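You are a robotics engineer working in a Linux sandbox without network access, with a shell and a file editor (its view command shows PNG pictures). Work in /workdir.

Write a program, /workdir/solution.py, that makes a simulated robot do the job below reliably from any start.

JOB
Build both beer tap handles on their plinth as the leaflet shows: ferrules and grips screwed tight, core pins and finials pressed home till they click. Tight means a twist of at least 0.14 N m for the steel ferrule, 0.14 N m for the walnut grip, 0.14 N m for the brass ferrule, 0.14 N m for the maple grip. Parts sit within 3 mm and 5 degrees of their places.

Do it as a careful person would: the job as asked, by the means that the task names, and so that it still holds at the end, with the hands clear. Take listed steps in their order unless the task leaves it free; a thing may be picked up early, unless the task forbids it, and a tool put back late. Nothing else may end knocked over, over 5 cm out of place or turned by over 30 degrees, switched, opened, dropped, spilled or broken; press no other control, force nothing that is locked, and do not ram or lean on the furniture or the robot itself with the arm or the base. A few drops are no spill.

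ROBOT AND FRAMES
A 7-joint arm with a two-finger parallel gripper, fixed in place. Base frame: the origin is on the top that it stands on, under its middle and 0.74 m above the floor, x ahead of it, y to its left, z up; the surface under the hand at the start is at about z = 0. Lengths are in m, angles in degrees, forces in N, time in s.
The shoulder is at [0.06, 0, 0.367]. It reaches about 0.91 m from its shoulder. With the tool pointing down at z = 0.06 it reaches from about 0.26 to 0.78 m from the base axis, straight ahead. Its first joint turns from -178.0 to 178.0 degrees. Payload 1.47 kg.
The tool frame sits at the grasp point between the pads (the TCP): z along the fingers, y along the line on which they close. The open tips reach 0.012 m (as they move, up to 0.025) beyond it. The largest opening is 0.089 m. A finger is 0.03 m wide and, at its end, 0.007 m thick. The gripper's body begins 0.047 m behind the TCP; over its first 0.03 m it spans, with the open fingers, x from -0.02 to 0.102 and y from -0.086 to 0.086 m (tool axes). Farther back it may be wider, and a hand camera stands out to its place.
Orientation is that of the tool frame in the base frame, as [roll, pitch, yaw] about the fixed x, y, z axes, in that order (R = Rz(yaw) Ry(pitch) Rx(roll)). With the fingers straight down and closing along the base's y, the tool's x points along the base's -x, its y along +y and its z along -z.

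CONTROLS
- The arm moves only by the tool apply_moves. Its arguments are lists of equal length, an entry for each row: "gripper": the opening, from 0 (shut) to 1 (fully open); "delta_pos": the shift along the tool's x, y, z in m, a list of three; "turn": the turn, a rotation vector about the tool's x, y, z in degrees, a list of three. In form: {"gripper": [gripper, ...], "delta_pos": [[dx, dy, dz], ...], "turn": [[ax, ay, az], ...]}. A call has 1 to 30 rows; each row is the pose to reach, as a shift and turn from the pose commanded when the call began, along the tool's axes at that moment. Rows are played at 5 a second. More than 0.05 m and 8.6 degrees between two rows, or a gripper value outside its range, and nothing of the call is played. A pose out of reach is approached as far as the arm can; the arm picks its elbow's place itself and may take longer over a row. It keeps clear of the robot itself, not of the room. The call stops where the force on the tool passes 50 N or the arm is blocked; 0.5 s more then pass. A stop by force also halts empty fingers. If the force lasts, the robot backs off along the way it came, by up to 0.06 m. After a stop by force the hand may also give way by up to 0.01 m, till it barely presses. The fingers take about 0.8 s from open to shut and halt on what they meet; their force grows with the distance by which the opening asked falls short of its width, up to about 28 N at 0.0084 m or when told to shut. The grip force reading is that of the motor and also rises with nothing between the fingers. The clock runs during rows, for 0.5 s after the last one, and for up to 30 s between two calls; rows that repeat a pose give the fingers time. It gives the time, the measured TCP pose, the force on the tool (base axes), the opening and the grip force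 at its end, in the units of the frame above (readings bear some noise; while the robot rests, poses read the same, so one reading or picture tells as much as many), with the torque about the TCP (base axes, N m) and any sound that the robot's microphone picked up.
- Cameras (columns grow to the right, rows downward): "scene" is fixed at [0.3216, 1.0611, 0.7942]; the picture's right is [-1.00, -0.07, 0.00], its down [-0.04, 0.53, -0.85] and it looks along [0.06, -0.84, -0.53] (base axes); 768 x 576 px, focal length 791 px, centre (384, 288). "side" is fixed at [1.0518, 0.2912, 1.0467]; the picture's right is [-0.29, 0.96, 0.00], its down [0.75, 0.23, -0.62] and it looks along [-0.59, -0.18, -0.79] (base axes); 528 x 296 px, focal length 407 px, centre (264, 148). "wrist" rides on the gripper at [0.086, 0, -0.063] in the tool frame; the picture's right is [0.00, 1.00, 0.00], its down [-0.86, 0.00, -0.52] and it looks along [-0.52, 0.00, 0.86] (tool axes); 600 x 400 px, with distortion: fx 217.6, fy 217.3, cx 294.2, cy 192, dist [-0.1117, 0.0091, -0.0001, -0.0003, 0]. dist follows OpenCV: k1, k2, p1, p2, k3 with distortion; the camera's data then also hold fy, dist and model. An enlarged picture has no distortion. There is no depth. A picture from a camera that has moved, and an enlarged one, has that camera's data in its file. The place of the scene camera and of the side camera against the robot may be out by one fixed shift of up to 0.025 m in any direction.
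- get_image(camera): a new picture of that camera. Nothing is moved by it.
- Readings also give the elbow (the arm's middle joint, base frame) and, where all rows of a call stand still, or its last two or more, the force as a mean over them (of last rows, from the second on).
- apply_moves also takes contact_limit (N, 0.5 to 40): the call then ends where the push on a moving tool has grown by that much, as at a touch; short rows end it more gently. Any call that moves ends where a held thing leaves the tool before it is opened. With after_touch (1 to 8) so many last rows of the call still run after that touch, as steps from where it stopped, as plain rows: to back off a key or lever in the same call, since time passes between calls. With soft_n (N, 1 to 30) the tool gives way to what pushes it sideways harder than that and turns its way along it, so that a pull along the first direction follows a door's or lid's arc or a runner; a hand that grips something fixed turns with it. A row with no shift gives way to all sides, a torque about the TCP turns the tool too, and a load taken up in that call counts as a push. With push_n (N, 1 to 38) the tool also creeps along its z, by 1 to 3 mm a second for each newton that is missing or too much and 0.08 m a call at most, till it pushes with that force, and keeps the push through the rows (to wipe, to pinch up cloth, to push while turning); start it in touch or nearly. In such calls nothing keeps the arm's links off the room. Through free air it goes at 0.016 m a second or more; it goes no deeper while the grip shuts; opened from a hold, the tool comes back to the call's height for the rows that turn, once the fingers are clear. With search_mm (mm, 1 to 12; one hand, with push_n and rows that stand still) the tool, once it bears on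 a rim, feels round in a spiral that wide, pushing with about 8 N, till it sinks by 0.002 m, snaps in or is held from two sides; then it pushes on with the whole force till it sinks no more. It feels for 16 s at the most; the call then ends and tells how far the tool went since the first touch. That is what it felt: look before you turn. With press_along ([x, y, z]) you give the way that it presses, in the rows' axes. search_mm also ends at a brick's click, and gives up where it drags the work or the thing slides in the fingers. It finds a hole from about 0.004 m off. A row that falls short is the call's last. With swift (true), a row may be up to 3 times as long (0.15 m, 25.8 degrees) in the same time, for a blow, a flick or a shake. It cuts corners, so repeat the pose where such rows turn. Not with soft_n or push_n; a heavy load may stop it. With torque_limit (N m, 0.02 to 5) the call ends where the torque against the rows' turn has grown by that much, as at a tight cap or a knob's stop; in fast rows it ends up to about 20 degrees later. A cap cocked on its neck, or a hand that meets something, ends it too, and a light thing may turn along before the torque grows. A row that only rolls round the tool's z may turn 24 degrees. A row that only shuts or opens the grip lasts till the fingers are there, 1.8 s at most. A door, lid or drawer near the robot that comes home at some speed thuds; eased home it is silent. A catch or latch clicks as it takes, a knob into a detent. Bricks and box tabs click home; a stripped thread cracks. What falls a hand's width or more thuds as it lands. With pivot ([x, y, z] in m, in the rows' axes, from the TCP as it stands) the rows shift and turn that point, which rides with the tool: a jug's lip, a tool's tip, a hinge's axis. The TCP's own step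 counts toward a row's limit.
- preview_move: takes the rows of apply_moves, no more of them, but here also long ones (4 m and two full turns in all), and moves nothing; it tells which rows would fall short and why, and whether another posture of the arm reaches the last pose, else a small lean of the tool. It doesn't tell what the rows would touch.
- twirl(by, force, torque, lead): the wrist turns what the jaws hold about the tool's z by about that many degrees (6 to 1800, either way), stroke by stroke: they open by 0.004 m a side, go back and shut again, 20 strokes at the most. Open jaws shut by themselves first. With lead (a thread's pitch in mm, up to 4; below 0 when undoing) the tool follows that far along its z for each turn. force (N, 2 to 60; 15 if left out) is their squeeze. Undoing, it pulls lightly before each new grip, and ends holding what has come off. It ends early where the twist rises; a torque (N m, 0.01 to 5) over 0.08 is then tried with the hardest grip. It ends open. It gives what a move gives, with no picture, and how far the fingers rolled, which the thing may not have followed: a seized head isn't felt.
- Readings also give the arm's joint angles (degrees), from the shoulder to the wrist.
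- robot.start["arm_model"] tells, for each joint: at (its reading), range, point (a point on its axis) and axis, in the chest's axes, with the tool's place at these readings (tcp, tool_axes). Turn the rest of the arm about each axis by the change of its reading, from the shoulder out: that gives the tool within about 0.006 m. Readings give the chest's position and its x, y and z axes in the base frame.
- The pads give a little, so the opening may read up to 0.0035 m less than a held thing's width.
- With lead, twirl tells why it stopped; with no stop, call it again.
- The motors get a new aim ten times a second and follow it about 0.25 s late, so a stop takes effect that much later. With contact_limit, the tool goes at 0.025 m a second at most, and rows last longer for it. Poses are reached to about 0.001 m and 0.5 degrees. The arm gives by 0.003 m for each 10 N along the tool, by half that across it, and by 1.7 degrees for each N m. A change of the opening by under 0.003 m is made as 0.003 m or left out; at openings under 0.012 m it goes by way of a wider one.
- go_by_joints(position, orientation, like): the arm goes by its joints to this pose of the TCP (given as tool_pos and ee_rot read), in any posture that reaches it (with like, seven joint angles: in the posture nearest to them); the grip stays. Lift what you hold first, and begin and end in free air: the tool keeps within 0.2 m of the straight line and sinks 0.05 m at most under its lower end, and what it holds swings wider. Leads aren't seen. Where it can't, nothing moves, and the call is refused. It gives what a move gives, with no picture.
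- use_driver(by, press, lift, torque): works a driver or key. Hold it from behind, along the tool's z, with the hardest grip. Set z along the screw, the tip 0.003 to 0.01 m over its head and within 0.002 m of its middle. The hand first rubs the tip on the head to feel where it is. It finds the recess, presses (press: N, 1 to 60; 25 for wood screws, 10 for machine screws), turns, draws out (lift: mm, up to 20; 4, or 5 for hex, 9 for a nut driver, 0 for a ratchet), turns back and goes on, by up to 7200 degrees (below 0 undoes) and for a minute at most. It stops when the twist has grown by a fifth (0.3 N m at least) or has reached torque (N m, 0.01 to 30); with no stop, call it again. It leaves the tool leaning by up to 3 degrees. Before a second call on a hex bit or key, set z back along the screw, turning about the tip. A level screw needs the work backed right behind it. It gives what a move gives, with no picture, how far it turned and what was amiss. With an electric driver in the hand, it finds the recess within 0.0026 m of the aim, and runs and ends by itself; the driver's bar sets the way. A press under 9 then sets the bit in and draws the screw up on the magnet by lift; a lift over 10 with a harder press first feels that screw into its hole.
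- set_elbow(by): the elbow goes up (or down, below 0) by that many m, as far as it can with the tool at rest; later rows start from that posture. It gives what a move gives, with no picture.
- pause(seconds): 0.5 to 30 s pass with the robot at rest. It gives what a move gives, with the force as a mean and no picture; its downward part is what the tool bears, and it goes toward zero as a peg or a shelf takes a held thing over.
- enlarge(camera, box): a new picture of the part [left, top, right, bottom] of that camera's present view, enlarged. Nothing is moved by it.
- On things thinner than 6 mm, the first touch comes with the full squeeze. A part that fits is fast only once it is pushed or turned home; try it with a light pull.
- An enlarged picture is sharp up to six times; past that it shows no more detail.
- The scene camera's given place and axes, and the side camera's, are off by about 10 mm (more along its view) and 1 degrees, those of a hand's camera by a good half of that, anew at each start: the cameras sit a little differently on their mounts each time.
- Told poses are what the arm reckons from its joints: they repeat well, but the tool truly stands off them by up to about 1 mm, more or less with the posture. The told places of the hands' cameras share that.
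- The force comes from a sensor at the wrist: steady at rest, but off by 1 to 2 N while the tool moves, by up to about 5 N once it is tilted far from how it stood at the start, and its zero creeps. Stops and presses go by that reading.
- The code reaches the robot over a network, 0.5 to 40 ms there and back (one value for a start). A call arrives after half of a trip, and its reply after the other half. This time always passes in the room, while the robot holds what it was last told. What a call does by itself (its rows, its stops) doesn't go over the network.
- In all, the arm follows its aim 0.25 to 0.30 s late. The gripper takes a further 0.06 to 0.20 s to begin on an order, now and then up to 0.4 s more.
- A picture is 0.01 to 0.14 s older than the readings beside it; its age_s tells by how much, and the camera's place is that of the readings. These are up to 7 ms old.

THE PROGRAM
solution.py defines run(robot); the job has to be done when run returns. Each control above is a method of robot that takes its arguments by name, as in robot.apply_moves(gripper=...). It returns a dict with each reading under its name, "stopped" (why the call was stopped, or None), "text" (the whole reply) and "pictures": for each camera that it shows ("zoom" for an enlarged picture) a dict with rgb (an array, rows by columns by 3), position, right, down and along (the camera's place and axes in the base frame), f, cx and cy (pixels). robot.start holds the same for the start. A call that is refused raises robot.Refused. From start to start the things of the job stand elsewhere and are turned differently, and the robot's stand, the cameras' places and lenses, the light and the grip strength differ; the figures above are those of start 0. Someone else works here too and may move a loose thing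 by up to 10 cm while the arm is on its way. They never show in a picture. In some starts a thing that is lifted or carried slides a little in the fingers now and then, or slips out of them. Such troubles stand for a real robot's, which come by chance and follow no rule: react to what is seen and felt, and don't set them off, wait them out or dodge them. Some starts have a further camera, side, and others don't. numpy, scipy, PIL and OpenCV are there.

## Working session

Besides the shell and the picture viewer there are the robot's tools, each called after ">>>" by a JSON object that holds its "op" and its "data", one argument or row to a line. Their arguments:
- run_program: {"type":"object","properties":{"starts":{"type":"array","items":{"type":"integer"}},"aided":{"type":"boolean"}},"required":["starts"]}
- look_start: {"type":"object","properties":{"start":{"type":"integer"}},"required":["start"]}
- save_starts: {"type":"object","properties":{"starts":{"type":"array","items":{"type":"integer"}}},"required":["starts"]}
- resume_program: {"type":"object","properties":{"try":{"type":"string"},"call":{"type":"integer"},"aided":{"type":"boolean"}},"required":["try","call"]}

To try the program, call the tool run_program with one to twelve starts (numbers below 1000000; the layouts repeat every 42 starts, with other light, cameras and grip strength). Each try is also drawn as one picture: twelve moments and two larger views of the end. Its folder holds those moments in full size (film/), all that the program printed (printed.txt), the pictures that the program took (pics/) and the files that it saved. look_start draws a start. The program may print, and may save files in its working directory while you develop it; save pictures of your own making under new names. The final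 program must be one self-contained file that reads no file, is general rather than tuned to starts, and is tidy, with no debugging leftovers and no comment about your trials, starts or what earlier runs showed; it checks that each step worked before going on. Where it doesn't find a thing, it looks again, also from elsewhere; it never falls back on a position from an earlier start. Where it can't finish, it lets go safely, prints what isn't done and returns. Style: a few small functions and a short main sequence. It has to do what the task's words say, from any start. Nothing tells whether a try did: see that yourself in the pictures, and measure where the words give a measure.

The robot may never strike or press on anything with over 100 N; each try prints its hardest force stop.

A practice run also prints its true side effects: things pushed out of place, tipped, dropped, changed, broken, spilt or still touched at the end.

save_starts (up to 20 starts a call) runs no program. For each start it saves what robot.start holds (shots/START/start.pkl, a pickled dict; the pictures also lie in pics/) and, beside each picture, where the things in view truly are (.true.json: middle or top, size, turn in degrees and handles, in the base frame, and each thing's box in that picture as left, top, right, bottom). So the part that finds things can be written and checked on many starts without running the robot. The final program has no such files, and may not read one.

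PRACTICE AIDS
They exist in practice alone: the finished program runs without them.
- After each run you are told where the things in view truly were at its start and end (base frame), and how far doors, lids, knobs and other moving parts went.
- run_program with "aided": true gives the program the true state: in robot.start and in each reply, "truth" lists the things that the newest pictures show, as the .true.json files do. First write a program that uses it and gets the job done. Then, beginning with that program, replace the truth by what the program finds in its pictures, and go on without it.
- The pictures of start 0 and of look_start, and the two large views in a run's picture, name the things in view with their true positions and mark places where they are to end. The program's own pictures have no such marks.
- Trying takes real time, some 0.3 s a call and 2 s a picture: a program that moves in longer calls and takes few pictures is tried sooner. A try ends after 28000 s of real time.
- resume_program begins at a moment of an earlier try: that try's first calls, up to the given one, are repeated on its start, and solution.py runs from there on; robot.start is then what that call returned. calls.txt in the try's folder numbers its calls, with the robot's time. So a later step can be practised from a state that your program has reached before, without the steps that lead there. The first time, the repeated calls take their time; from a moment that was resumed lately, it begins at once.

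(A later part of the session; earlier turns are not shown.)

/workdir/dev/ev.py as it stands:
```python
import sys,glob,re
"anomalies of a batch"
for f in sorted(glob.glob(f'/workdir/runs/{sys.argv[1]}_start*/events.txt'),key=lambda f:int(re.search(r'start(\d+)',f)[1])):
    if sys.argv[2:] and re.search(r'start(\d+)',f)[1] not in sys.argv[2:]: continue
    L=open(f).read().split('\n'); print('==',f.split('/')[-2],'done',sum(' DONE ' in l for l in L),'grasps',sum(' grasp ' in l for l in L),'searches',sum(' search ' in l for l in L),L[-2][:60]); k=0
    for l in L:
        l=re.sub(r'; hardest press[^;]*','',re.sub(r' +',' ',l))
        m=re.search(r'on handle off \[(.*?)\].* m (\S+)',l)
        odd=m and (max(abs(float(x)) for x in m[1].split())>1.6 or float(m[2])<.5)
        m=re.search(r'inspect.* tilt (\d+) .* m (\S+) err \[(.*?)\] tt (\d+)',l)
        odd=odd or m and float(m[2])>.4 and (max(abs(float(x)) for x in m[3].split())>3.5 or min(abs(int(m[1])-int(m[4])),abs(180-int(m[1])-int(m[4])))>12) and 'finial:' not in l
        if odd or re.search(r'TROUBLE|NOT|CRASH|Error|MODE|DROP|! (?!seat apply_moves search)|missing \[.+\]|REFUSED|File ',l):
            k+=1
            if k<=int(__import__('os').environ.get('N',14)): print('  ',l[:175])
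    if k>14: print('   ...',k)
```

>>> {"op": "run_program", "data": {
  "starts": [31,34,35,36,37,38,39],
  "aided": true
}}

```text
start 31: the program ran to its end; ended at 1648 s after 886 calls; force stops 0; side effects: none; picture: runs/035_start31/film.png
truly, at the start (base frame, m): red collar middle [0.609, -0.123, 0.006], turned 65.0 degrees; white collar middle [0.398, 0.099, 0.02], turned -90.0 degrees; wooden barrel middle [0.262, 0.092, 0.021], turned 40.0 degrees; black collar middle [0.247, -0.371, 0.013], turned 124.0 degrees; blue collar middle [0.366, -0.197, 0.006], turned 8.0 degrees; wooden hop cone middle [0.294, -0.235, 0.021], turned -177.0 degrees; steel ferrule middle [0.273, -0.073, 0.013], turned 116.0 degrees; walnut grip middle [0.326, 0.027, 0.03], turned 15.0 degrees; steel core pin middle [0.508, -0.069, 0.063], turned 46.0 degrees; steel finial middle [0.313, 0.148, 0.015], turned -164.0 degrees; brass ferrule middle [0.189, -0.115, 0.013], turned 147.0 degrees; maple grip middle [0.033, -0.42, 0.016], turned -117.0 degrees; brass core pin middle [0.18, -0.385, 0.063], turned 45.0 degrees; brass finial middle [0.169, -0.223, 0.016], turned 0.0 degrees; barrel handle rack middle [0.437, -0.001, 0.02], turned -134.0 degrees; tap handle leaflet middle [0.447, -0.365, 0.133], turned -134.0 degrees
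truly, at the end (base frame, m): red collar middle [0.31, -0.123, 0.116], turned 47.0 degrees; white collar middle [0.31, -0.123, 0.17], turned 169.0 degrees; wooden barrel middle [0.31, -0.123, 0.143], turned -11.0 degrees; black collar middle [0.237, -0.197, 0.116], turned 93.0 degrees; blue collar middle [0.237, -0.196, 0.17], turned -2.0 degrees; wooden hop cone middle [0.237, -0.197, 0.143], turned -177.0 degrees; steel ferrule middle [0.31, -0.124, 0.043], turned 80.0 degrees; walnut grip middle [0.31, -0.124, 0.079], turned 100.0 degrees; steel core pin middle [0.31, -0.123, 0.141], turned 32.0 degrees; steel finial middle [0.311, -0.123, 0.191], turned 136.0 degrees; brass ferrule middle [0.237, -0.197, 0.043], turned -96.0 degrees; maple grip middle [0.237, -0.197, 0.079], turned 76.0 degrees; brass core pin middle [0.237, -0.197, 0.141], turned 94.0 degrees; brass finial middle [0.237, -0.197, 0.193], turned 87.0 degrees; barrel handle rack middle [0.437, -0.001, 0.02], turned -134.0 degrees
Both tap handles are built.

start 34: the program ran to its end; ended at 1649 s after 788 calls; force stops 0; side effects: none; picture: runs/035_start34/film.png
truly, at the start (base frame, m): red collar middle [0.503, 0.525, 0.006], turned 26.0 degrees; white collar middle [0.202, 0.103, 0.006], turned -43.0 degrees; wooden barrel middle [0.176, 0.462, 0.021], turned 154.0 degrees; black collar middle [0.269, -0.134, 0.015], turned -55.0 degrees; wooden hop cone middle [0.374, 0.119, 0.021], turned -53.0 degrees; steel ferrule middle [0.379, 0.283, 0.013], turned 21.0 degrees; walnut grip middle [0.213, 0.172, 0.016], turned 161.0 degrees; steel core pin middle [0.423, 0.394, 0.063], turned 91.0 degrees; steel finial middle [0.337, 0.497, 0.015], turned -9.0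 degrees; brass ferrule middle [0.159, 0.284, 0.013], turned 88.0 degrees; maple grip middle [0.39, 0.19, 0.016], turned -77.0 degrees; brass core pin middle [0.36, -0.029, 0.063], turned 105.0 degrees; brass finial middle [0.317, -0.095, 0.03], turned -136.0 degrees; barrel handle rack middle [0.325, 0.393, 0.02], turned -89.0 degrees
truly, at the end (base frame, m): red collar middle [0.307, 0.232, 0.116], turned 24.0 degrees; white collar middle [0.205, 0.1, 0.006], turned -44.0 degrees; wooden barrel middle [0.307, 0.233, 0.143], turned -175.0 degrees; black collar middle [0.307, 0.128, 0.116], turned 45.0 degrees; wooden hop cone middle [0.307, 0.128, 0.144], turned -25.0 degrees; steel ferrule middle [0.307, 0.232, 0.043], turned 163.0 degrees; walnut grip middle [0.307, 0.232, 0.079], turned -96.0 degrees; steel core pin middle [0.307, 0.232, 0.143], turned 86.0 degrees; steel finial middle [0.337, 0.497, 0.015], turned -9.0 degrees; brass ferrule middle [0.307, 0.128, 0.043], turned -63.0 degrees; maple grip middle [0.307, 0.128, 0.079], turned -103.0 degrees; brass core pin middle [0.308, 0.128, 0.142], turned 132.0 degrees; hop handle rack middle [0.266, -0.055, 0.02], turned -75.0 degrees; barrel handle rack middle [0.325, 0.393, 0.02], turned -89.0 degrees; tap handle leaflet middle [0.572, 0.222, 0.133], turned -91.0 degrees
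maple grip: it slipped; trying again
black collar: it slipped; trying again
white collar: no way to get the hand there; trying again
Stopped: no place to look from. Not done: white collar, blue collar, steel finial, brass finial

start 35: the program ran to its end; ended at 1596 s after 783 calls; force stops 0; side effects: none; picture: runs/035_start35/film.png
truly, at the start (base frame, m): red collar middle [0.391, 0.153, 0.02], turned -77.0 degrees; white collar middle [0.294, 0.024, 0.006], turned -118.0 degrees; wooden barrel middle [0.325, -0.276, 0.021], turned 87.0 degrees; black collar middle [0.016, -0.362, 0.006], turned -37.0 degrees; blue collar middle [0.276, -0.46, 0.006], turned -93.0 degrees; wooden hop cone middle [0.208, -0.285, 0.034], turned 151.0 degrees; steel ferrule middle [0.605, -0.084, 0.013], turned -78.0 degrees; walnut grip middle [0.495, 0.089, 0.03], turned 9.0 degrees; steel core pin middle [0.471, 0.031, 0.063], turned 43.0 degrees; steel finial middle [0.443, -0.082, 0.015], turned 87.0 degrees; brass ferrule middle [0.348, -0.203, 0.013], turned 79.0 degrees; maple grip middle [0.2, -0.14, 0.016], turned 57.0 degrees; brass core pin middle [0.216, -0.35, 0.063], turned 45.0 degrees; brass finial middle [0.204, -0.023, 0.016], turned -41.0 degrees; barrel handle rack middle [0.404, 0.102, 0.02], turned -137.0 degrees
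truly, at the end (base frame, m): red collar middle [0.345, -0.088, 0.116], turned -117.0 degrees; white collar middle [0.345, -0.089, 0.17], turned -132.0 degrees; wooden barrel middle [0.345, -0.089, 0.143], turned 179.0 degrees; black collar middle [0.272, -0.162, 0.116], turned 10.0 degrees; blue collar middle [0.271, -0.162, 0.17], turned -11.0 degrees; wooden hop cone middle [0.272, -0.162, 0.143], turned 148.0 degrees; steel ferrule middle [0.346, -0.088, 0.043], turned 158.0 degrees; walnut grip middle [0.346, -0.088, 0.079], turned 92.0 degrees; steel core pin middle [0.346, -0.089, 0.141], turned 48.0 degrees; steel finial middle [0.346, -0.089, 0.191], turned 83.0 degrees; brass ferrule middle [0.272, -0.162, 0.043], turned 62.0 degrees; maple grip middle [0.272, -0.162, 0.079], turned -71.0 degrees; brass core pin middle [0.272, -0.162, 0.141], turned 85.0 degrees; brass finial middle [0.271, -0.162, 0.193], turned -82.0 degrees; hop handle rack middle [0.146, -0.281, 0.02], turned -135.0 degrees; tap handle leaflet middle [0.499, -0.315, 0.133], turned -135.0 degrees
steel ferrule: it slipped; trying again
Both tap handles are built.

start 36: the program ran to its end; ended at 1464 s after 763 calls; force stops 0; side effects: none; picture: runs/035_start36/film.png
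truly, at the start (base frame, m): red collar middle [0.295, 0.33, 0.006], turned -33.0 degrees; white collar middle [0.112, 0.325, 0.02], turned 1.0 degrees; wooden barrel middle [0.367, 0.323, 0.021], turned -172.0 degrees; black collar middle [0.679, 0.164, 0.019], turned 54.0 degrees; blue collar middle [0.435, 0.297, 0.006], turned -51.0 degrees; wooden hop cone middle [0.4, 0.099, 0.021], turned -119.0 degrees; steel ferrule middle [0.319, 0.093, 0.013], turned -77.0 degrees; walnut grip middle [0.112, 0.275, 0.03], turned 86.0 degrees; steel core pin middle [0.18, 0.337, 0.063], turned 178.0 degrees; steel finial middle [0.23, 0.042, 0.015], turned 26.0 degrees; brass ferrule middle [0.721, 0.297, 0.013], turned -123.0 degrees; maple grip middle [0.523, 0.35, 0.015], turned 135.0 degrees; brass core pin middle [0.64, 0.218, 0.063], turned 179.0 degrees; brass finial middle [0.498, 0.142, 0.016], turned -69.0 degrees; hop handle rack middle [0.639, 0.12, 0.02], turned -1.0 degrees
truly, at the end (base frame, m): red collar middle [0.368, 0.207, 0.116], turned -23.0 degrees; white collar middle [0.368, 0.207, 0.17], turned -40.0 degrees; wooden barrel middle [0.368, 0.207, 0.143], turned -168.0 degrees; black collar middle [0.472, 0.206, 0.116], turned 94.0 degrees; blue collar middle [0.472, 0.207, 0.17], turned -51.0 degrees; wooden hop cone middle [0.472, 0.207, 0.143], turned -105.0 degrees; steel ferrule middle [0.368, 0.207, 0.043], turned -48.0 degrees; walnut grip middle [0.368, 0.207, 0.079], turned 136.0 degrees; steel core pin middle [0.368, 0.207, 0.141], turned 140.0 degrees; steel finial middle [0.368, 0.207, 0.191], turned 48.0 degrees; brass ferrule middle [0.472, 0.207, 0.043], turned -111.0 degrees; maple grip middle [0.472, 0.207, 0.079], turned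 -148.0 degrees; brass core pin middle [0.472, 0.207, 0.141], turned -179.0 degrees; brass finial middle [0.472, 0.206, 0.193], turned 30.0 degrees
brass ferrule: it slipped; trying again
Both tap handles are built.

start 37: the program ran to its end; ended at 1577 s after 782 calls; force stops 0; side effects: none; picture: runs/035_start37/film.png
truly, at the start (base frame, m): red collar middle [0.446, 0.154, 0.019], turned -151.0 degrees; white collar middle [0.724, -0.039, 0.006], turned -36.0 degrees; wooden barrel middle [0.311, 0.023, 0.021], turned -128.0 degrees; black collar middle [0.054, -0.27, 0.006], turned 40.0 degrees; blue collar middle [0.413, -0.197, 0.006], turned -167.0 degrees; wooden hop cone middle [0.253, -0.062, 0.021], turned -49.0 degrees; steel ferrule middle [0.631, 0.192, 0.013], turned 117.0 degrees; walnut grip middle [0.428, 0.239, 0.016], turned 84.0 degrees; steel core pin middle [0.605, 0.039, 0.063], turned 45.0 degrees; steel finial middle [0.419, -0.121, 0.015], turned -35.0 degrees; brass ferrule middle [0.46, -0.09, 0.013], turned -39.0 degrees; maple grip middle [0.255, -0.32, 0.029], turned 161.0 degrees; brass core pin middle [0.287, -0.272, 0.063], turned 47.0 degrees; brass finial middle [0.335, -0.225, 0.03], turned -68.0 degrees; hop handle rack middle [0.215, -0.206, 0.02], turned -133.0 degrees; tap handle leaflet middle [0.57, -0.245, 0.133], turned -135.0 degrees
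truly, at the end (base frame, m): red collar middle [0.416, -0.018, 0.116], turned -170.0 degrees; white collar middle [0.416, -0.018, 0.17], turned -101.0 degrees; wooden barrel middle [0.416, -0.018, 0.143], turned -132.0 degrees; black collar middle [0.343, -0.091, 0.116], turned 118.0 degrees; blue collar middle [0.342, -0.091, 0.17], turned 149.0 degrees; wooden hop cone middle [0.343, -0.091, 0.143], turned 28.0 degrees; steel ferrule middle [0.416, -0.018, 0.043], turned 109.0 degrees; walnut grip middle [0.416, -0.018, 0.079], turned 139.0 degrees; steel core pin middle [0.416, -0.018, 0.141], turned 82.0 degrees; steel finial middle [0.416, -0.017, 0.191], turned -16.0 degrees; brass ferrule middle [0.343, -0.091, 0.043], turned 137.0 degrees; maple grip middle [0.343, -0.091, 0.079], turned 118.0 degrees; brass finial middle [0.342, -0.091, 0.193], turned -50.0 degrees; barrel handle rack middle [0.535, 0.108, 0.02], turned -135.0 degrees
red collar: it slipped; trying again
Both tap handles are built.

start 38: the program ran to its end; ended at 1520 s after 784 calls; force stops 0; side effects: none; picture: runs/035_start38/film.png
truly, at the start (base frame, m): red collar middle [0.504, 0.294, 0.006], turned -95.0 degrees; white collar middle [0.484, -0.07, 0.006], turned -51.0 degrees; wooden barrel middle [0.323, 0.156, 0.021], turned -94.0 degrees; black collar middle [0.292, -0.154, 0.009], turned 80.0 degrees; blue collar middle [0.345, 0.001, 0.006], turned 54.0 degrees; wooden hop cone middle [0.276, 0.073, 0.021], turned -10.0 degrees; steel ferrule middle [0.529, -0.019, 0.013], turned -68.0 degrees; walnut grip middle [0.385, -0.134, 0.015], turned -79.0 degrees; steel core pin middle [0.605, 0.039, 0.063], turned 45.0 degrees; steel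 finial middle [0.45, 0.264, 0.015], turned -71.0 degrees; brass ferrule middle [0.227, -0.302, 0.027], turned -108.0 degrees; maple grip middle [0.18, -0.34, 0.016], turned -67.0 degrees; brass core pin middle [0.277, -0.281, 0.063], turned 43.0 degrees; brass finial middle [0.382, -0.201, 0.016], turned -172.0 degrees; barrel handle rack middle [0.535, 0.108, 0.02], turned -135.0 degrees; tap handle leaflet middle [0.534, -0.278, 0.133], turned -138.0 degrees
truly, at the end (base frame, m): red collar middle [0.417, -0.018, 0.116], turned -141.0 degrees; white collar middle [0.416, -0.018, 0.17], turned -30.0 degrees; wooden barrel middle [0.416, -0.018, 0.143], turned -134.0 degrees; black collar middle [0.343, -0.092, 0.116], turned -172.0 degrees; blue collar middle [0.343, -0.092, 0.17], turned -82.0 degrees; wooden hop cone middle [0.343, -0.092, 0.143], turned -52.0 degrees; steel ferrule middle [0.416, -0.018, 0.043], turned 72.0 degrees; walnut grip middle [0.416, -0.018, 0.079], turned 106.0 degrees; steel core pin middle [0.416, -0.018, 0.141], turned 43.0 degrees; steel finial middle [0.416, -0.018, 0.191], turned -109.0 degrees; brass ferrule middle [0.343, -0.091, 0.043], turned 71.0 degrees; maple grip middle [0.343, -0.091, 0.079], turned 53.0 degrees; brass finial middle [0.342, -0.092, 0.193], turned 176.0 degrees; barrel handle rack middle [0.535, 0.108, 0.02], turned -135.0 degrees
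Both tap handles are built.

start 39: the program ran to its end; ended at 1433 s after 717 calls; force stops 0; side effects: none; picture: runs/035_start39/film.png
truly, at the start (base frame, m): red collar middle [0.438, -0.084, 0.006], turned -67.0 degrees; white collar middle [0.419, -0.265, 0.015], turned -79.0 degrees; wooden barrel middle [0.283, -0.199, 0.035], turned 160.0 degrees; black collar middle [0.368, -0.359, 0.006], turned -36.0 degrees; blue collar middle [0.174, -0.382, 0.006], turned 145.0 degrees; wooden hop cone middle [0.233, -0.603, 0.033], turned -81.0 degrees; steel ferrule middle [0.214, -0.096, 0.013], turned 0.0 degrees; walnut grip middle [0.193, -0.181, 0.029], turned -158.0 degrees; steel core pin middle [0.385, -0.198, 0.063], turned 94.0 degrees; steel finial middle [0.124, -0.262, 0.015], turned 117.0 degrees; brass ferrule middle [0.437, -0.337, 0.013], turned 127.0 degrees; maple grip middle [0.325, -0.555, 0.016], turned 75.0 degrees; brass core pin middle [0.289, -0.643, 0.063], turned 89.0 degrees; brass finial middle [0.425, -0.52, 0.016], turned -130.0 degrees; tap handle leaflet middle [0.576, -0.42, 0.133], turned -90.0 degrees; barrel handle rack middle [0.288, -0.205, 0.02], turned -86.0 degrees
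truly, at the end (base frame, m): red collar middle [0.307, -0.368, 0.116], turned -110.0 degrees; white collar middle [0.306, -0.368, 0.17], turned -147.0 degrees; wooden barrel middle [0.307, -0.368, 0.143], turned 140.0 degrees; black collar middle [0.307, -0.472, 0.116], turned -101.0 degrees; blue collar middle [0.307, -0.472, 0.17], turned 156.0 degrees; wooden hop cone middle [0.307, -0.472, 0.143], turned -72.0 degrees; steel ferrule middle [0.307, -0.368, 0.043], turned 147.0 degrees; walnut grip middle [0.307, -0.368, 0.079], turned 58.0 degrees; steel core pin middle [0.307, -0.368, 0.141], turned 71.0 degrees; steel finial middle [0.306, -0.368, 0.191], turned 134.0 degrees; brass ferrule middle [0.307, -0.472, 0.043], turned -175.0 degrees; maple grip middle [0.307, -0.472, 0.079], turned 95.0 degrees; brass core pin middle [0.307, -0.472, 0.141], turned 101.0 degrees; brass finial middle [0.307, -0.473, 0.193], turned -137.0 degrees; hop handle rack middle [0.191, -0.642, 0.02], turned -91.0 degrees; barrel handle rack middle [0.287, -0.205, 0.02], turned -86.0 degrees
Both tap handles are built.
```

```bash
cd /workdir && N=40 python3 dev/ev.py 035 34; N=14 python3 dev/ev.py 035 31 35 36 37 38 39; tail -40 runs/035_start34/log.txt | cut -c1-260
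```

```text
== 035_start34 done 10 grasps 19 searches 4 788 END mem 400 cpu 399 t 1648.9
   364 ! seat go_by_joints heard: thud ; stopped: the held thing left the tool
   364 TROUBLE in enter it slipped
   364 TROUBLE in seat it slipped
   372 NOT seen on handle
   522 on handle off [-1.8 0.4 0. ] steel pin at [303.9 231.9 141. ] tilt 0 sc 0.49 m 0.63 err [-2.1 -0.1 -2. ] tt 1
   598 ! set_down apply_moves stopped in row 9: the held thing left the tool
   598 TROUBLE in set_down it slipped
   606 NOT seen on handle
   742 ! take apply_moves out of reach, approached as far as the arm can: row 4 (row 4: the arm would meet the robot's body; short by 0.007 m and 0.0 degrees)
   743 ! seat apply_moves out of reach, approached as far as the arm can: row 1 (row 1: the arm would meet the robot's body; short by 0.038 m and 0.0 degrees)
   744 ! seat apply_moves out of reach, approached as far as the arm can: row 1 (row 1: the arm would meet the robot's body; short by 0.038 m and 0.0 degrees)
   745 ! seat apply_moves out of reach, approached as far as the arm can: row 1 (row 1: the arm would meet the robot's body; short by 0.038 m and 0.0 degrees)
   746 ! seat apply_moves out of reach, approached as far as the arm can: row 1 (row 1: the arm would meet the robot's body; short by 0.038 m and 0.0 degrees)
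   747 ! seat apply_moves out of reach, approached as far as the arm can: row 1 (row 1: the arm would meet the robot's body; short by 0.038 m and 0.0 degrees)
   748 ! seat apply_moves out of reach, approached as far as the arm can: row 1 (row 1: the arm would meet the robot's body; short by 0.038 m and 0.0 degrees)
   749 ! seat apply_moves out of reach, approached as far as the arm can: row 1 (row 1: the arm would meet the robot's body; short by 0.038 m and 0.0 degrees)
   750 ! seat apply_moves out of reach, approached as far as the arm can: row 1 (row 1: the arm would meet the robot's body; short by 0.038 m and 0.0 degrees)
   751 ! seat apply_moves out of reach, approached as far as the arm can: row 1 (row 1: the arm would meet the robot's body; short by 0.038 m and 0.0 degrees)
   752 ! seat apply_moves out of reach, approached as far as the arm can: row 1 (row 1: the arm would meet the robot's body; short by 0.038 m and 0.0 degrees)
   753 ! seat apply_moves out of reach, approached as far as the arm can: row 1 (row 1: the arm would meet the robot's body; short by 0.038 m and 0.0 degrees)
   753 TROUBLE in enter no way to get the hand there
   753 TROUBLE in seat no way to get the hand there
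   754 ! set_down apply_moves out of reach, approached as far as the arm can: row 1 (row 1: the arm would meet the robot's body; short by 0.032 m and 0.0 degrees)
   755 ! set_down apply_moves out of reach, approached as far as the arm can: row 1 (row 1: the arm would meet the robot's body; short by 0.032 m and 0.0 degrees)
   756 ! set_down apply_moves out of reach, approached as far as the arm can: row 1 (row 1: the arm would meet the robot's body; short by 0.032 m and 0.0 degrees)
   757 ! set_down apply_moves out of reach, approached as far as the arm can: row 1 (row 1: the arm would meet the robot's body; short by 0.032 m and 0.0 degrees)
   758 ! set_down apply_moves out of reach, approached as far as the arm can: row 1 (row 1: the arm would meet the robot's body; short by 0.032 m and 0.0 degrees)
   759 ! set_down apply_moves out of reach, approached as far as the arm can: row 1 (row 1: the arm would meet the robot's body; short by 0.032 m and 0.0 degrees)
   760 ! set_down apply_moves out of reach, approached as far as the arm can: row 1 (row 1: the arm would meet the robot's body; short by 0.032 m and 0.0 degrees)
   761 ! set_down apply_moves out of reach, approached as far as the arm can: row 1 (row 1: the arm would meet the robot's body; short by 0.032 m and 0.0 degrees)
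   762 ! set_down apply_moves out of reach, approached as far as the arm can: row 1 (row 1: the arm would meet the robot's body; short by 0.032 m and 0.0 degrees)
   763 ! set_down apply_moves out of reach, approached as far as the arm can: row 1 (row 1: the arm would meet the robot's body; short by 0.032 m and 0.0 degrees)
   764 ! set_down apply_moves out of reach, approached as far as the arm can: row 1 (row 1: the arm would meet the robot's body; short by 0.032 m and 0.0 degrees)
   765 ! set_down apply_moves out of reach, approached as far as the arm can: row 1 (row 1: the arm would meet the robot's body; short by 0.032 m and 0.0 degrees)
   766 ! set_down apply_moves out of reach, approached as far as the arm can: row 1 (row 1: the arm would meet the robot's body; short by 0.032 m and 0.0 degrees)
   766 TROUBLE in enter no way to get the hand there
   766 TROUBLE in set_down no way to get the hand there
   769 ! let_go apply_moves out of reach, approached as far as the arm can: row 4 (row 4: the arm would meet the robot's body; short by 0.015 m and 0.0 degrees)
   787 TROUBLE in seen_on_handle no place to look from
   787 TROUBLE in mount no place to look from
   ... 41
== 035_start31 done 14 grasps 20 searches 5 886 END mem 373 cpu 231 t 1648.4
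   60 inspect steel pin: steel pin at [506.5 -66.9 56.8] tilt 0 sc 0.45 m 0.53 err [-1.5 2.1 -6.2] tt 0
   489 on handle off [-1. 1.9 1.1] brass pin at [ 235.7 -194.4 142.1] tilt 0 sc 0.66 m 0.80 err [-0.3 1.6 0.1] tt 2
   618 on handle off [0.3 0.1 0.3] hop cone at [ 236.9 -196.2 143.3] tilt 0 sc 0.59 m 0.46 err [-0.1 0.8 0.3] tt 0
   660 on handle off [-0.8 1.8 -0.8] white collar at [ 309.3 -120.8 169.2] tilt 0 sc 0.70 m 0.66 err [-0.7 1.2 -0.8] tt 0
   783 pushed foot 173.1 clicks 0 NOT
   817 on handle off [ 1.4 2.1 -0. ] brass finial at [ 238. -194.1 192. ] tilt 0 sc 0.73 m 0.72 err [ 1. 0.9 -1. ] tt 1
   847 MODE straightened steel finial off [0.7 1.1 0.4]
   885 MODE straightened brass finial off [0.5 0.5 1.1]
== 035_start35 done 14 grasps 21 searches 7 783 END mem 360 cpu 226 t 1596.1
   158 ! take apply_moves stopped in row 5: the held thing left the tool
   158 TROUBLE in take it slipped
   166 NOT seen on handle
   494 on handle off [-2. -0.5 1.3] steel pin at [342.8 -89.4 142.3] tilt 0 sc 0.56 m 0.68 err [-2.2 -0.4 0.3] tt 1
   782 MODE straightened steel finial off [ 0.5 -0.6 0.9]
   782 MODE straightened brass finial off [-0.8 -0.4 0.4]
== 035_start36 done 14 grasps 19 searches 0 763 END mem 341 cpu 237 t 1464.0
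   205 ! take apply_moves stopped in row 5: the held thing left the tool
   205 TROUBLE in take it slipped
   213 NOT seen on handle
   472 on handle off [-0.8 -0.6 1.9] steel pin at [366.6 205.3 142.9] tilt 0 sc 0.66 m 0.81 err [-1.4 -0.7 -0.1] tt 1
   747 on handle off [-1.7 -0.8 1.3] brass finial at [469.7 205.1 193.3] tilt 0 sc 0.80 m 0.74 err [-0.3 -0.9 0.3] tt 1
   747 MODE straightened steel finial off [-0.2 0.3 0.9]
   762 MODE straightened brass finial off [-0.4 -0.1 1.1]
== 035_start37 done 14 grasps 19 searches 4 782 END mem 406 cpu 247 t 1576.7
   424 on handle off [-2. 0.5 1.5] steel pin at [413. -17.1 142.5] tilt 0 sc 0.56 m 0.70 err [-2. -0.1 0.5] tt 2
   478 ! seat apply_moves heard: thud ; stopped in row 1: the held thing left the tool
   478 TROUBLE in enter it slipped
   478 TROUBLE in seat it slipped
   486 NOT seen on handle
   663 on handle off [-2. -0.6 0.4] white collar at [413. -18.2 170.4] tilt 0 sc 0.76 m 0.76 err [-1. -0.2 0.4] tt 1
   781 MODE straightened steel finial off [0.1 0.2 0.7]
   781 MODE straightened brass finial off [ 0.2 -0.3 0.8]
== 035_start38 done 14 grasps 20 searches 4 784 END mem 322 cpu 239 t 1520.2
   480 on handle off [-1.9 -0.2 1.6] brass pin at [340. -92.3 142.6] tilt 0 sc 0.60 m 0.74 err [-2. -1.3 0.6] tt 2
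   745 MODE straightened steel finial off [-0.4 -0.3 0.3]
   783 MODE straightened brass finial off [-0.2 -0.7 1.3]
== 035_start39 done 14 grasps 19 searches 4 717 END mem 360 cpu 193 t 1432.9
   716 MODE straightened steel finial off [-0.5 -0.4 0.5]
   716 MODE straightened brass finial off [-0.6 -0.6 0.8]
##   ! set_down apply_moves  out of reach, approached as far as the arm can: row 1 (row 1: the arm would meet the robot's body; short by 0.032 m and 0.0 degrees)
762 set_down mv4   t 1581.0 [0.2011, 0.1023, 0.0736] [-179.8, 15.2, -35.8] F [0.6, 0.5, 1.0] Tz 0.01 q [11, -4, 24, 177, 56, 19, 17] w 0.0317 | out of reach, approached as far as the arm can: row 1 (row 1: the arm would meet the robot's body; short by 0.032 m 
##   ! set_down apply_moves  out of reach, approached as far as the arm can: row 1 (row 1: the arm would meet the robot's body; short by 0.032 m and 0.0 degrees)
763 set_down mv4   t 1583.8 [0.2011, 0.1023, 0.0736] [-179.8, 15.2, -35.8] F [0.7, 0.6, 0.9] Tz 0.02 q [11, -4, 24, 177, 56, 19, 17] w 0.0317 | out of reach, approached as far as the arm can: row 1 (row 1: the arm would meet the robot's body; short by 0.032 m 
##   ! set_down apply_moves  out of reach, approached as far as the arm can: row 1 (row 1: the arm would meet the robot's body; short by 0.032 m and 0.0 degrees)
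764 set_down mv4   t 1586.6 [0.2011, 0.1023, 0.0736] [-179.8, 15.2, -35.8] F [0.7, 0.6, 1.0] Tz 0.02 q [11, -4, 24, 177, 56, 19, 17] w 0.0317 | out of reach, approached as far as the arm can: row 1 (row 1: the arm would meet the robot's body; short by 0.032 m 
##   ! set_down apply_moves  out of reach, approached as far as the arm can: row 1 (row 1: the arm would meet the robot's body; short by 0.032 m and 0.0 degrees)
765 set_down mv4   t 1589.4 [0.2011, 0.1023, 0.0736] [-179.8, 15.2, -35.8] F [0.8, 0.6, 0.9] Tz 0.02 q [11, -4, 24, 177, 56, 19, 17] w 0.0317 | out of reach, approached as far as the arm can: row 1 (row 1: the arm would meet the robot's body; short by 0.032 m 
##   ! set_down apply_moves  out of reach, approached as far as the arm can: row 1 (row 1: the arm would meet the robot's body; short by 0.032 m and 0.0 degrees)
766 set_down mv4   t 1592.3 [0.2011, 0.1023, 0.0736] [-179.8, 15.2, -35.8] F [0.6, 0.7, 1.0] Tz 0.02 q [11, -4, 24, 177, 56, 19, 17] w 0.0317 | out of reach, approached as far as the arm can: row 1 (row 1: the arm would meet the robot's body; short by 0.032 m 
##   ! set_down apply_moves  out of reach, approached as far as the arm can: row 1 (row 1: the arm would meet the robot's body; short by 0.032 m and 0.0 degrees)
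## TROUBLE in enter no way to get the hand there
## TROUBLE in set_down no way to get the hand there
767  mv19 {'contact_limit': 3}  t 1597.4 [0.202, 0.1016, 0.0285] [-179.8, 15.2, -35.8] F [0.7, 0.7, 0.9] Tz 0.03 q [8, 19, 28, 167, 84, 6, -13] w 0.0317 | stopped in row 13: contact
768 let_go mv1   t 1598.6 [0.2021, 0.1016, 0.0285] [-179.8, 15.2, -35.8] F [0.6, 0.7, 0.9] Tz 0.02 q [8, 19, 28, 167, 84, 6, -13] w 0.0477 | 
769 let_go mv4   t 1600.0 [0.2014, 0.1022, 0.0744] [-179.8, 15.1, -35.8] F [0.6, 0.6, 1.0] Tz 0.03 q [11, -4, 24, 177, 55, 20, 17] w 0.0477 | out of reach, approached as far as the arm can: row 4 (row 4: the arm would meet the robot's body; short by 0.015 m an
##   ! let_go apply_moves  out of reach, approached as far as the arm can: row 4 (row 4: the arm would meet the robot's body; short by 0.015 m and 0.0 degrees)
770 seen_on_handle/look mv4   t 1601.1 [0.2013, 0.1023, 0.0743] [-179.8, 15.2, -35.8] F [0.6, 0.7, 0.9] Tz 0.03 q [11, -4, 24, 177, 55, 20, 17] w 0.0477 | out of reach, approached as far as the arm can: row 1 (row 1: the arm would meet the robot's body; short 
771 seen_on_handle/look mv4   t 1603.9 [0.2014, 0.1023, 0.0743] [-179.8, 15.2, -35.8] F [0.6, 0.6, 1.0] Tz 0.03 q [11, -4, 24, 177, 55, 20, 17] w 0.0477 | out of reach, approached as far as the arm can: row 1 (row 1: the arm would meet the robot's body; short 
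772 seen_on_handle/look mv4   t 1606.6 [0.2013, 0.1023, 0.0743] [-179.8, 15.2, -35.8] F [0.7, 0.5, 1.0] Tz 0.02 q [11, -4, 24, 177, 55, 20, 17] w 0.0477 | out of reach, approached as far as the arm can: row 1 (row 1: the arm would meet the robot's body; short 
773 seen_on_handle/look mv4   t 1609.0 [0.2013, 0.1023, 0.0743] [-179.8, 15.2, -35.8] F [0.7, 0.6, 0.9] Tz 0.03 q [11, -4, 24, 177, 55, 20, 17] w 0.0477 | out of reach, approached as far as the arm can: row 1 (row 1: the arm would meet the robot's body; short 
774 seen_on_handle/look mv4   t 1611.2 [0.2013, 0.1023, 0.0743] [-179.8, 15.2, -35.8] F [0.7, 0.4, 0.8] Tz 0.03 q [11, -4, 24, 177, 55, 20, 17] w 0.0477 | out of reach, approached as far as the arm can: row 1 (row 1: the arm would meet the robot's body; short 
775 seen_on_handle/look mv4   t 1613.9 [0.2013, 0.1023, 0.0743] [-179.8, 15.2, -35.8] F [0.5, 0.4, 1.1] Tz 0.01 q [11, -4, 24, 177, 55, 20, 17] w 0.0477 | out of reach, approached as far as the arm can: row 1 (row 1: the arm would meet the robot's body; short 
776 seen_on_handle/look mv4   t 1616.7 [0.2013, 0.1023, 0.0743] [-179.8, 15.2, -35.8] F [0.8, 0.4, 0.9] Tz 0.02 q [11, -4, 24, 177, 55, 20, 17] w 0.0477 | out of reach, approached as far as the arm can: row 1 (row 1: the arm would meet the robot's body; short 
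777 seen_on_handle/look mv4   t 1619.2 [0.2013, 0.1023, 0.0743] [-179.8, 15.2, -35.8] F [0.7, 0.4, 1.0] Tz 0.03 q [11, -4, 24, 177, 55, 20, 17] w 0.0477 | out of reach, approached as far as the arm can: row 1 (row 1: the arm would meet the robot's body; short 
778 seen_on_handle/look mv4   t 1622.0 [0.2013, 0.1023, 0.0743] [-179.8, 15.2, -35.8] F [0.6, 0.4, 1.0] Tz 0.02 q [11, -4, 24, 177, 55, 20, 17] w 0.0477 | out of reach, approached as far as the arm can: row 1 (row 1: the arm would meet the robot's body; short 
779 seen_on_handle/look mv4   t 1624.4 [0.2013, 0.1023, 0.0743] [-179.8, 15.2, -35.8] F [0.7, 0.2, 0.9] Tz 0.01 q [11, -4, 24, 177, 55, 20, 17] w 0.0477 | out of reach, approached as far as the arm can: row 1 (row 1: the arm would meet the robot's body; short 
780 seen_on_handle/look mv4   t 1627.4 [0.2013, 0.1023, 0.0743] [-179.8, 15.2, -35.8] F [0.6, 0.4, 1.1] Tz 0.01 q [11, -4, 24, 177, 55, 20, 17] w 0.0477 | out of reach, approached as far as the arm can: row 1 (row 1: the arm would meet the robot's body; short 
781 seen_on_handle/look mv4   t 1630.2 [0.2013, 0.1023, 0.0743] [-179.8, 15.2, -35.8] F [0.5, 0.3, 1.0] Tz 0.01 q [11, -4, 24, 177, 55, 20, 17] w 0.0477 | out of reach, approached as far as the arm can: row 1 (row 1: the arm would meet the robot's body; short 
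782 seen_on_handle/look mv4   t 1633.1 [0.2013, 0.1023, 0.0743] [-179.8, 15.2, -35.8] F [0.4, 0.2, 0.9] Tz 0.01 q [11, -4, 24, 177, 55, 20, 17] w 0.0477 | out of reach, approached as far as the arm can: row 1 (row 1: the arm would meet the robot's body; short 
783 seen_on_handle/look mv4   t 1636.0 [0.2013, 0.1023, 0.0743] [-179.8, 15.2, -35.8] F [0.5, 0.3, 0.9] Tz 0.01 q [11, -4, 24, 177, 55, 20, 17] w 0.0477 | out of reach, approached as far as the arm can: row 1 (row 1: the arm would meet the robot's body; short 
784 seen_on_handle/look mv4   t 1638.8 [0.2013, 0.1023, 0.0743] [-179.8, 15.2, -35.8] F [0.5, 0.3, 1.0] Tz 0.01 q [11, -4, 24, 177, 55, 20, 17] w 0.0477 | out of reach, approached as far as the arm can: row 1 (row 1: the arm would meet the robot's body; short 
785 seen_on_handle/look mv4   t 1641.2 [0.2013, 0.1023, 0.0743] [-179.8, 15.2, -35.8] F [0.6, 0.2, 1.0] Tz 0.0 q [11, -4, 24, 177, 55, 20, 17] w 0.0477 | out of reach, approached as far as the arm can: row 1 (row 1: the arm would meet the robot's body; short b
786 seen_on_handle/look mv4   t 1643.5 [0.2013, 0.1023, 0.0743] [-179.8, 15.2, -35.8] F [0.5, 0.4, 1.1] Tz 0.01 q [11, -4, 24, 177, 55, 20, 17] w 0.0477 | out of reach, approached as far as the arm can: row 1 (row 1: the arm would meet the robot's body; short 
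787 seen_on_handle/look mv4   t 1646.4 [0.2013, 0.1023, 0.0743] [-179.8, 15.2, -35.8] F [0.5, 0.2, 1.1] Tz 0.01 q [11, -4, 24, 177, 55, 20, 17] w 0.0477 | out of reach, approached as far as the arm can: row 1 (row 1: the arm would meet the robot's body; short 
## TROUBLE in seen_on_handle no place to look from
## TROUBLE in mount no place to look from
788  mv7   t 1648.9 [0.2013, 0.1023, 0.0743] [-179.8, 15.2, -35.8] F [0.6, 0.3, 1.1] Tz 0.01 q [11, -4, 24, 177, 55, 20, 17] w 0.0477 | out of reach, approached as far as the arm can: row 1 (row 1: the arm would meet the robot's body; short by 0.04 m and 0.0 d
##   !  apply_moves  out of reach, approached as far as the arm can: row 1 (row 1: the arm would meet the robot's body; short by 0.04 m and 0.0 degrees)
## END mem 400 cpu 399 t 1648.9
```

```bash
cd /workdir && grep -n -A22 "^728 " runs/035_start34/log.txt | cut -c1-230 | head -50; grep -E "^(73[0-9]|74[0-9]) " runs/035_start34/events.txt | cut -c1-200 | head -5; grep -l "meet the robot's body" runs/0*/log.txt; cat dev/rs.py
```

```text
784:728 seen_on_handle/look mv1   t 1498.7 [0.3069, 0.128, 0.23] [179.9, 7.2, 27.8] F [0.9, 0.3, 0.8] Tz -0.01 q [26, -24, 1, 156, 0, 55, -1] w 0.056 | 
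785-729 seen_on_handle/look go_by_joints  [40, -43, 0, 151, 0, 73, 0] t 1499.8 [0.2572, 0.1652, 0.333] [179.9, 1.7, 39.8] F [0.9, 0.5, 0.7] Tz 0.01 q [40, -43, 0, 151, 0, 73, 0] w 0.056 | 
786-730 enlarge seen_on_handle
787-731 seen_on_handle/look go_by_joints  [-12, -40, 0, 149, 0, 77, 0] t 1501.7 [0.308, -0.0523, 0.3374] [180.0, 5.2, -11.8] F [0.9, 0.5, 1.1] Tz -0.01 q [-12, -40, 0, 149, 0, 77, 0] w 0.056 | 
788-732 enlarge seen_on_handle
789-733 seen_on_handle/look go_by_joints  [17, -20, 0, 134, 0, 71, 0] t 1503.3 [0.3932, 0.1017, 0.3377] [-180.0, 5.0, 16.7] F [0.7, 0.4, 1.0] Tz -0.01 q [16, -20, 0, 134, 0, 71, 0] w 0.056 | 
790-734 enlarge seen_on_handle
791-## on handle off [0.5 0.7 0.5] hop cone at [305.8 128.1 143.5] tilt 0 sc 0.61 m 0.60 err [-1.2  0.1 -0.5] tt 0
792-## DONE hop cone t=1503.3
793-735 take go_by_joints  [20, -45, 0, 170, 13, 65, 50] t 1523.9 [0.2267, 0.1109, 0.2298] [179.9, 14.9, -36.2] F [0.6, 0.4, 1.3] Tz 0.02 q [20, -45, 1, 170, 14, 65, 49] w 0.056 | 
794-737 take mv4   t 1525.8 [0.2076, 0.0982, 0.0721] [-180.0, 15.4, -35.8] F [0.8, 0.3, 1.4] Tz 0.01 q [10, -2, 22, 176, 53, 19, 16] w 0.048 | 
795-## grasp white collar cost 2.8 fits 1 pitch -15 w 32+16 tilt -15 side 0 roll -73 in hand [ 9.  0. 22.]
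796-738 enlarge take/still_there
797-739 take/close_on mv1   t 1526.8 [0.2074, 0.0981, 0.0722] [-179.9, 15.2, -35.7] F [0.6, 0.3, 1.3] Tz 0.02 q [11, -2, 22, 176, 53, 19, 16] w 0.048 | 
798-740 take/close_on mv15 {'contact_limit': 4}  t 1530.4 [0.1986, 0.105, 0.029] [179.8, 14.8, -36.3] F [0.4, 0.2, 1.2] Tz 0.0 q [9, 19, 29, 167, 86, 5, -12] w 0.048 | 
799-741 take/close_on mv1   t 1531.6 [0.1985, 0.1049, 0.0289] [179.8, 14.8, -36.3] F [0.6, 0.2, 1.4] Tz 0.01 q [9, 19, 29, 167, 86, 5, -12] w 0.0317 | 
800-742 take mv5   t 1533.0 [0.2008, 0.102, 0.0737] [-179.8, 15.2, -35.8] F [0.6, 0.4, 0.9] Tz 0.01 q [11, -4, 24, 177, 56, 19, 17] w 0.0317 | out of reach, approached as far as the arm can: row 4 (row 4: the arm would meet the ro
801-##   ! take apply_moves  out of reach, approached as far as the arm can: row 4 (row 4: the arm would meet the robot's body; short by 0.007 m and 0.0 degrees)
802-743 seat mv5   t 1533.9 [0.2011, 0.1023, 0.0736] [-179.8, 15.2, -35.8] F [0.6, 0.5, 0.9] Tz 0.01 q [11, -4, 24, 177, 56, 19, 17] w 0.0317 | out of reach, approached as far as the arm can: row 1 (row 1: the arm would meet the r
803-##   ! seat apply_moves  out of reach, approached as far as the arm can: row 1 (row 1: the arm would meet the robot's body; short by 0.038 m and 0.0 degrees)
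804-744 seat mv5   t 1536.0 [0.2011, 0.1023, 0.0736] [-179.8, 15.2, -35.8] F [0.6, 0.4, 0.9] Tz 0.01 q [11, -4, 24, 177, 56, 19, 17] w 0.0317 | out of reach, approached as far as the arm can: row 1 (row 1: the arm would meet the r
805-##   ! seat apply_moves  out of reach, approached as far as the arm can: row 1 (row 1: the arm would meet the robot's body; short by 0.038 m and 0.0 degrees)
806-745 seat mv5   t 1538.4 [0.2011, 0.1023, 0.0736] [-179.8, 15.2, -35.8] F [0.6, 0.4, 0.9] Tz 0.01 q [11, -4, 24, 177, 56, 19, 17] w 0.0317 | out of reach, approached as far as the arm can: row 1 (row 1: the arm would meet the r
734 on handle off [0.5 0.7 0.5] hop cone at [305.8 128.1 143.5] tilt 0 sc 0.61 m 0.60 err [-1.2  0.1 -0.5] tt 0
734 DONE hop cone t=1503.3
737 grasp white collar cost 2.8 fits 1 pitch -15 w 32+16 tilt -15 side 0 roll -73 in hand [ 9.  0. 22.]
742   ! take apply_moves  out of reach, approached as far as the arm can: row 4 (row 4: the arm would meet the robot's body; short by 0.007 m and 0.0 degrees)
743   ! seat apply_moves  out of reach, approached as far as the arm can: row 1 (row 1: the arm would meet the robot's body; short by 0.038 m and 0.0 degrees)
runs/013_start12/log.txt
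runs/014_start0/log.txt
runs/014_start28/log.txt
runs/014_start6/log.txt
runs/015_start15/log.txt
runs/016_start0/log.txt
runs/016_start28/log.txt
runs/016_start29/log.txt
runs/016_start6/log.txt
runs/016_start7/log.txt
runs/017_start0/log.txt
runs/017_start9/log.txt
runs/022_start15/log.txt
runs/023_start15/log.txt
runs/023_start7/log.txt
runs/023_start9/log.txt
runs/024_start13/log.txt
runs/024_start23/log.txt
runs/024_start27/log.txt
runs/024_start6/log.txt
runs/026_start21/log.txt
runs/026_start23/log.txt
runs/026_start30/log.txt
runs/026_start5/log.txt
runs/026_start6/log.txt
runs/028_start12/log.txt
runs/028_start23/log.txt
runs/029_start18/log.txt
runs/030_start11/log.txt
runs/030_start15/log.txt
runs/035_start31/log.txt
runs/035_start34/log.txt
"python3 dev/rs.py RUN:CALL:COUNT ... : solution.py for resume_program at an enlarge call"
import sys,glob,pickle,ast
D={}
for a in sys.argv[1:]:
    run,n,count=a.split(':')
    with open(f'/workdir/runs/{run}/pics.pkl','rb') as f:
        while (l:=pickle.load(f))['n']<int(n): pass
    print(l['n'],l['tag'],l['mounted'][-1:],l['state']); l.pop('pic'); l.pop('truth'); l['count']=int(count); l['code']=__import__('os').environ.get('CODE'); D[str(l['state']['tool_pos'])]=l
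s=''.join(open(f).read() for f in sorted(glob.glob('/workdir/src/[a-z]_*.py')))+open('/workdir/dev/trace.py').read().replace('None#RESUME',repr(pickle.dumps(D)))
ast.parse(s); open('/workdir/solution.py','w').write(s)
```

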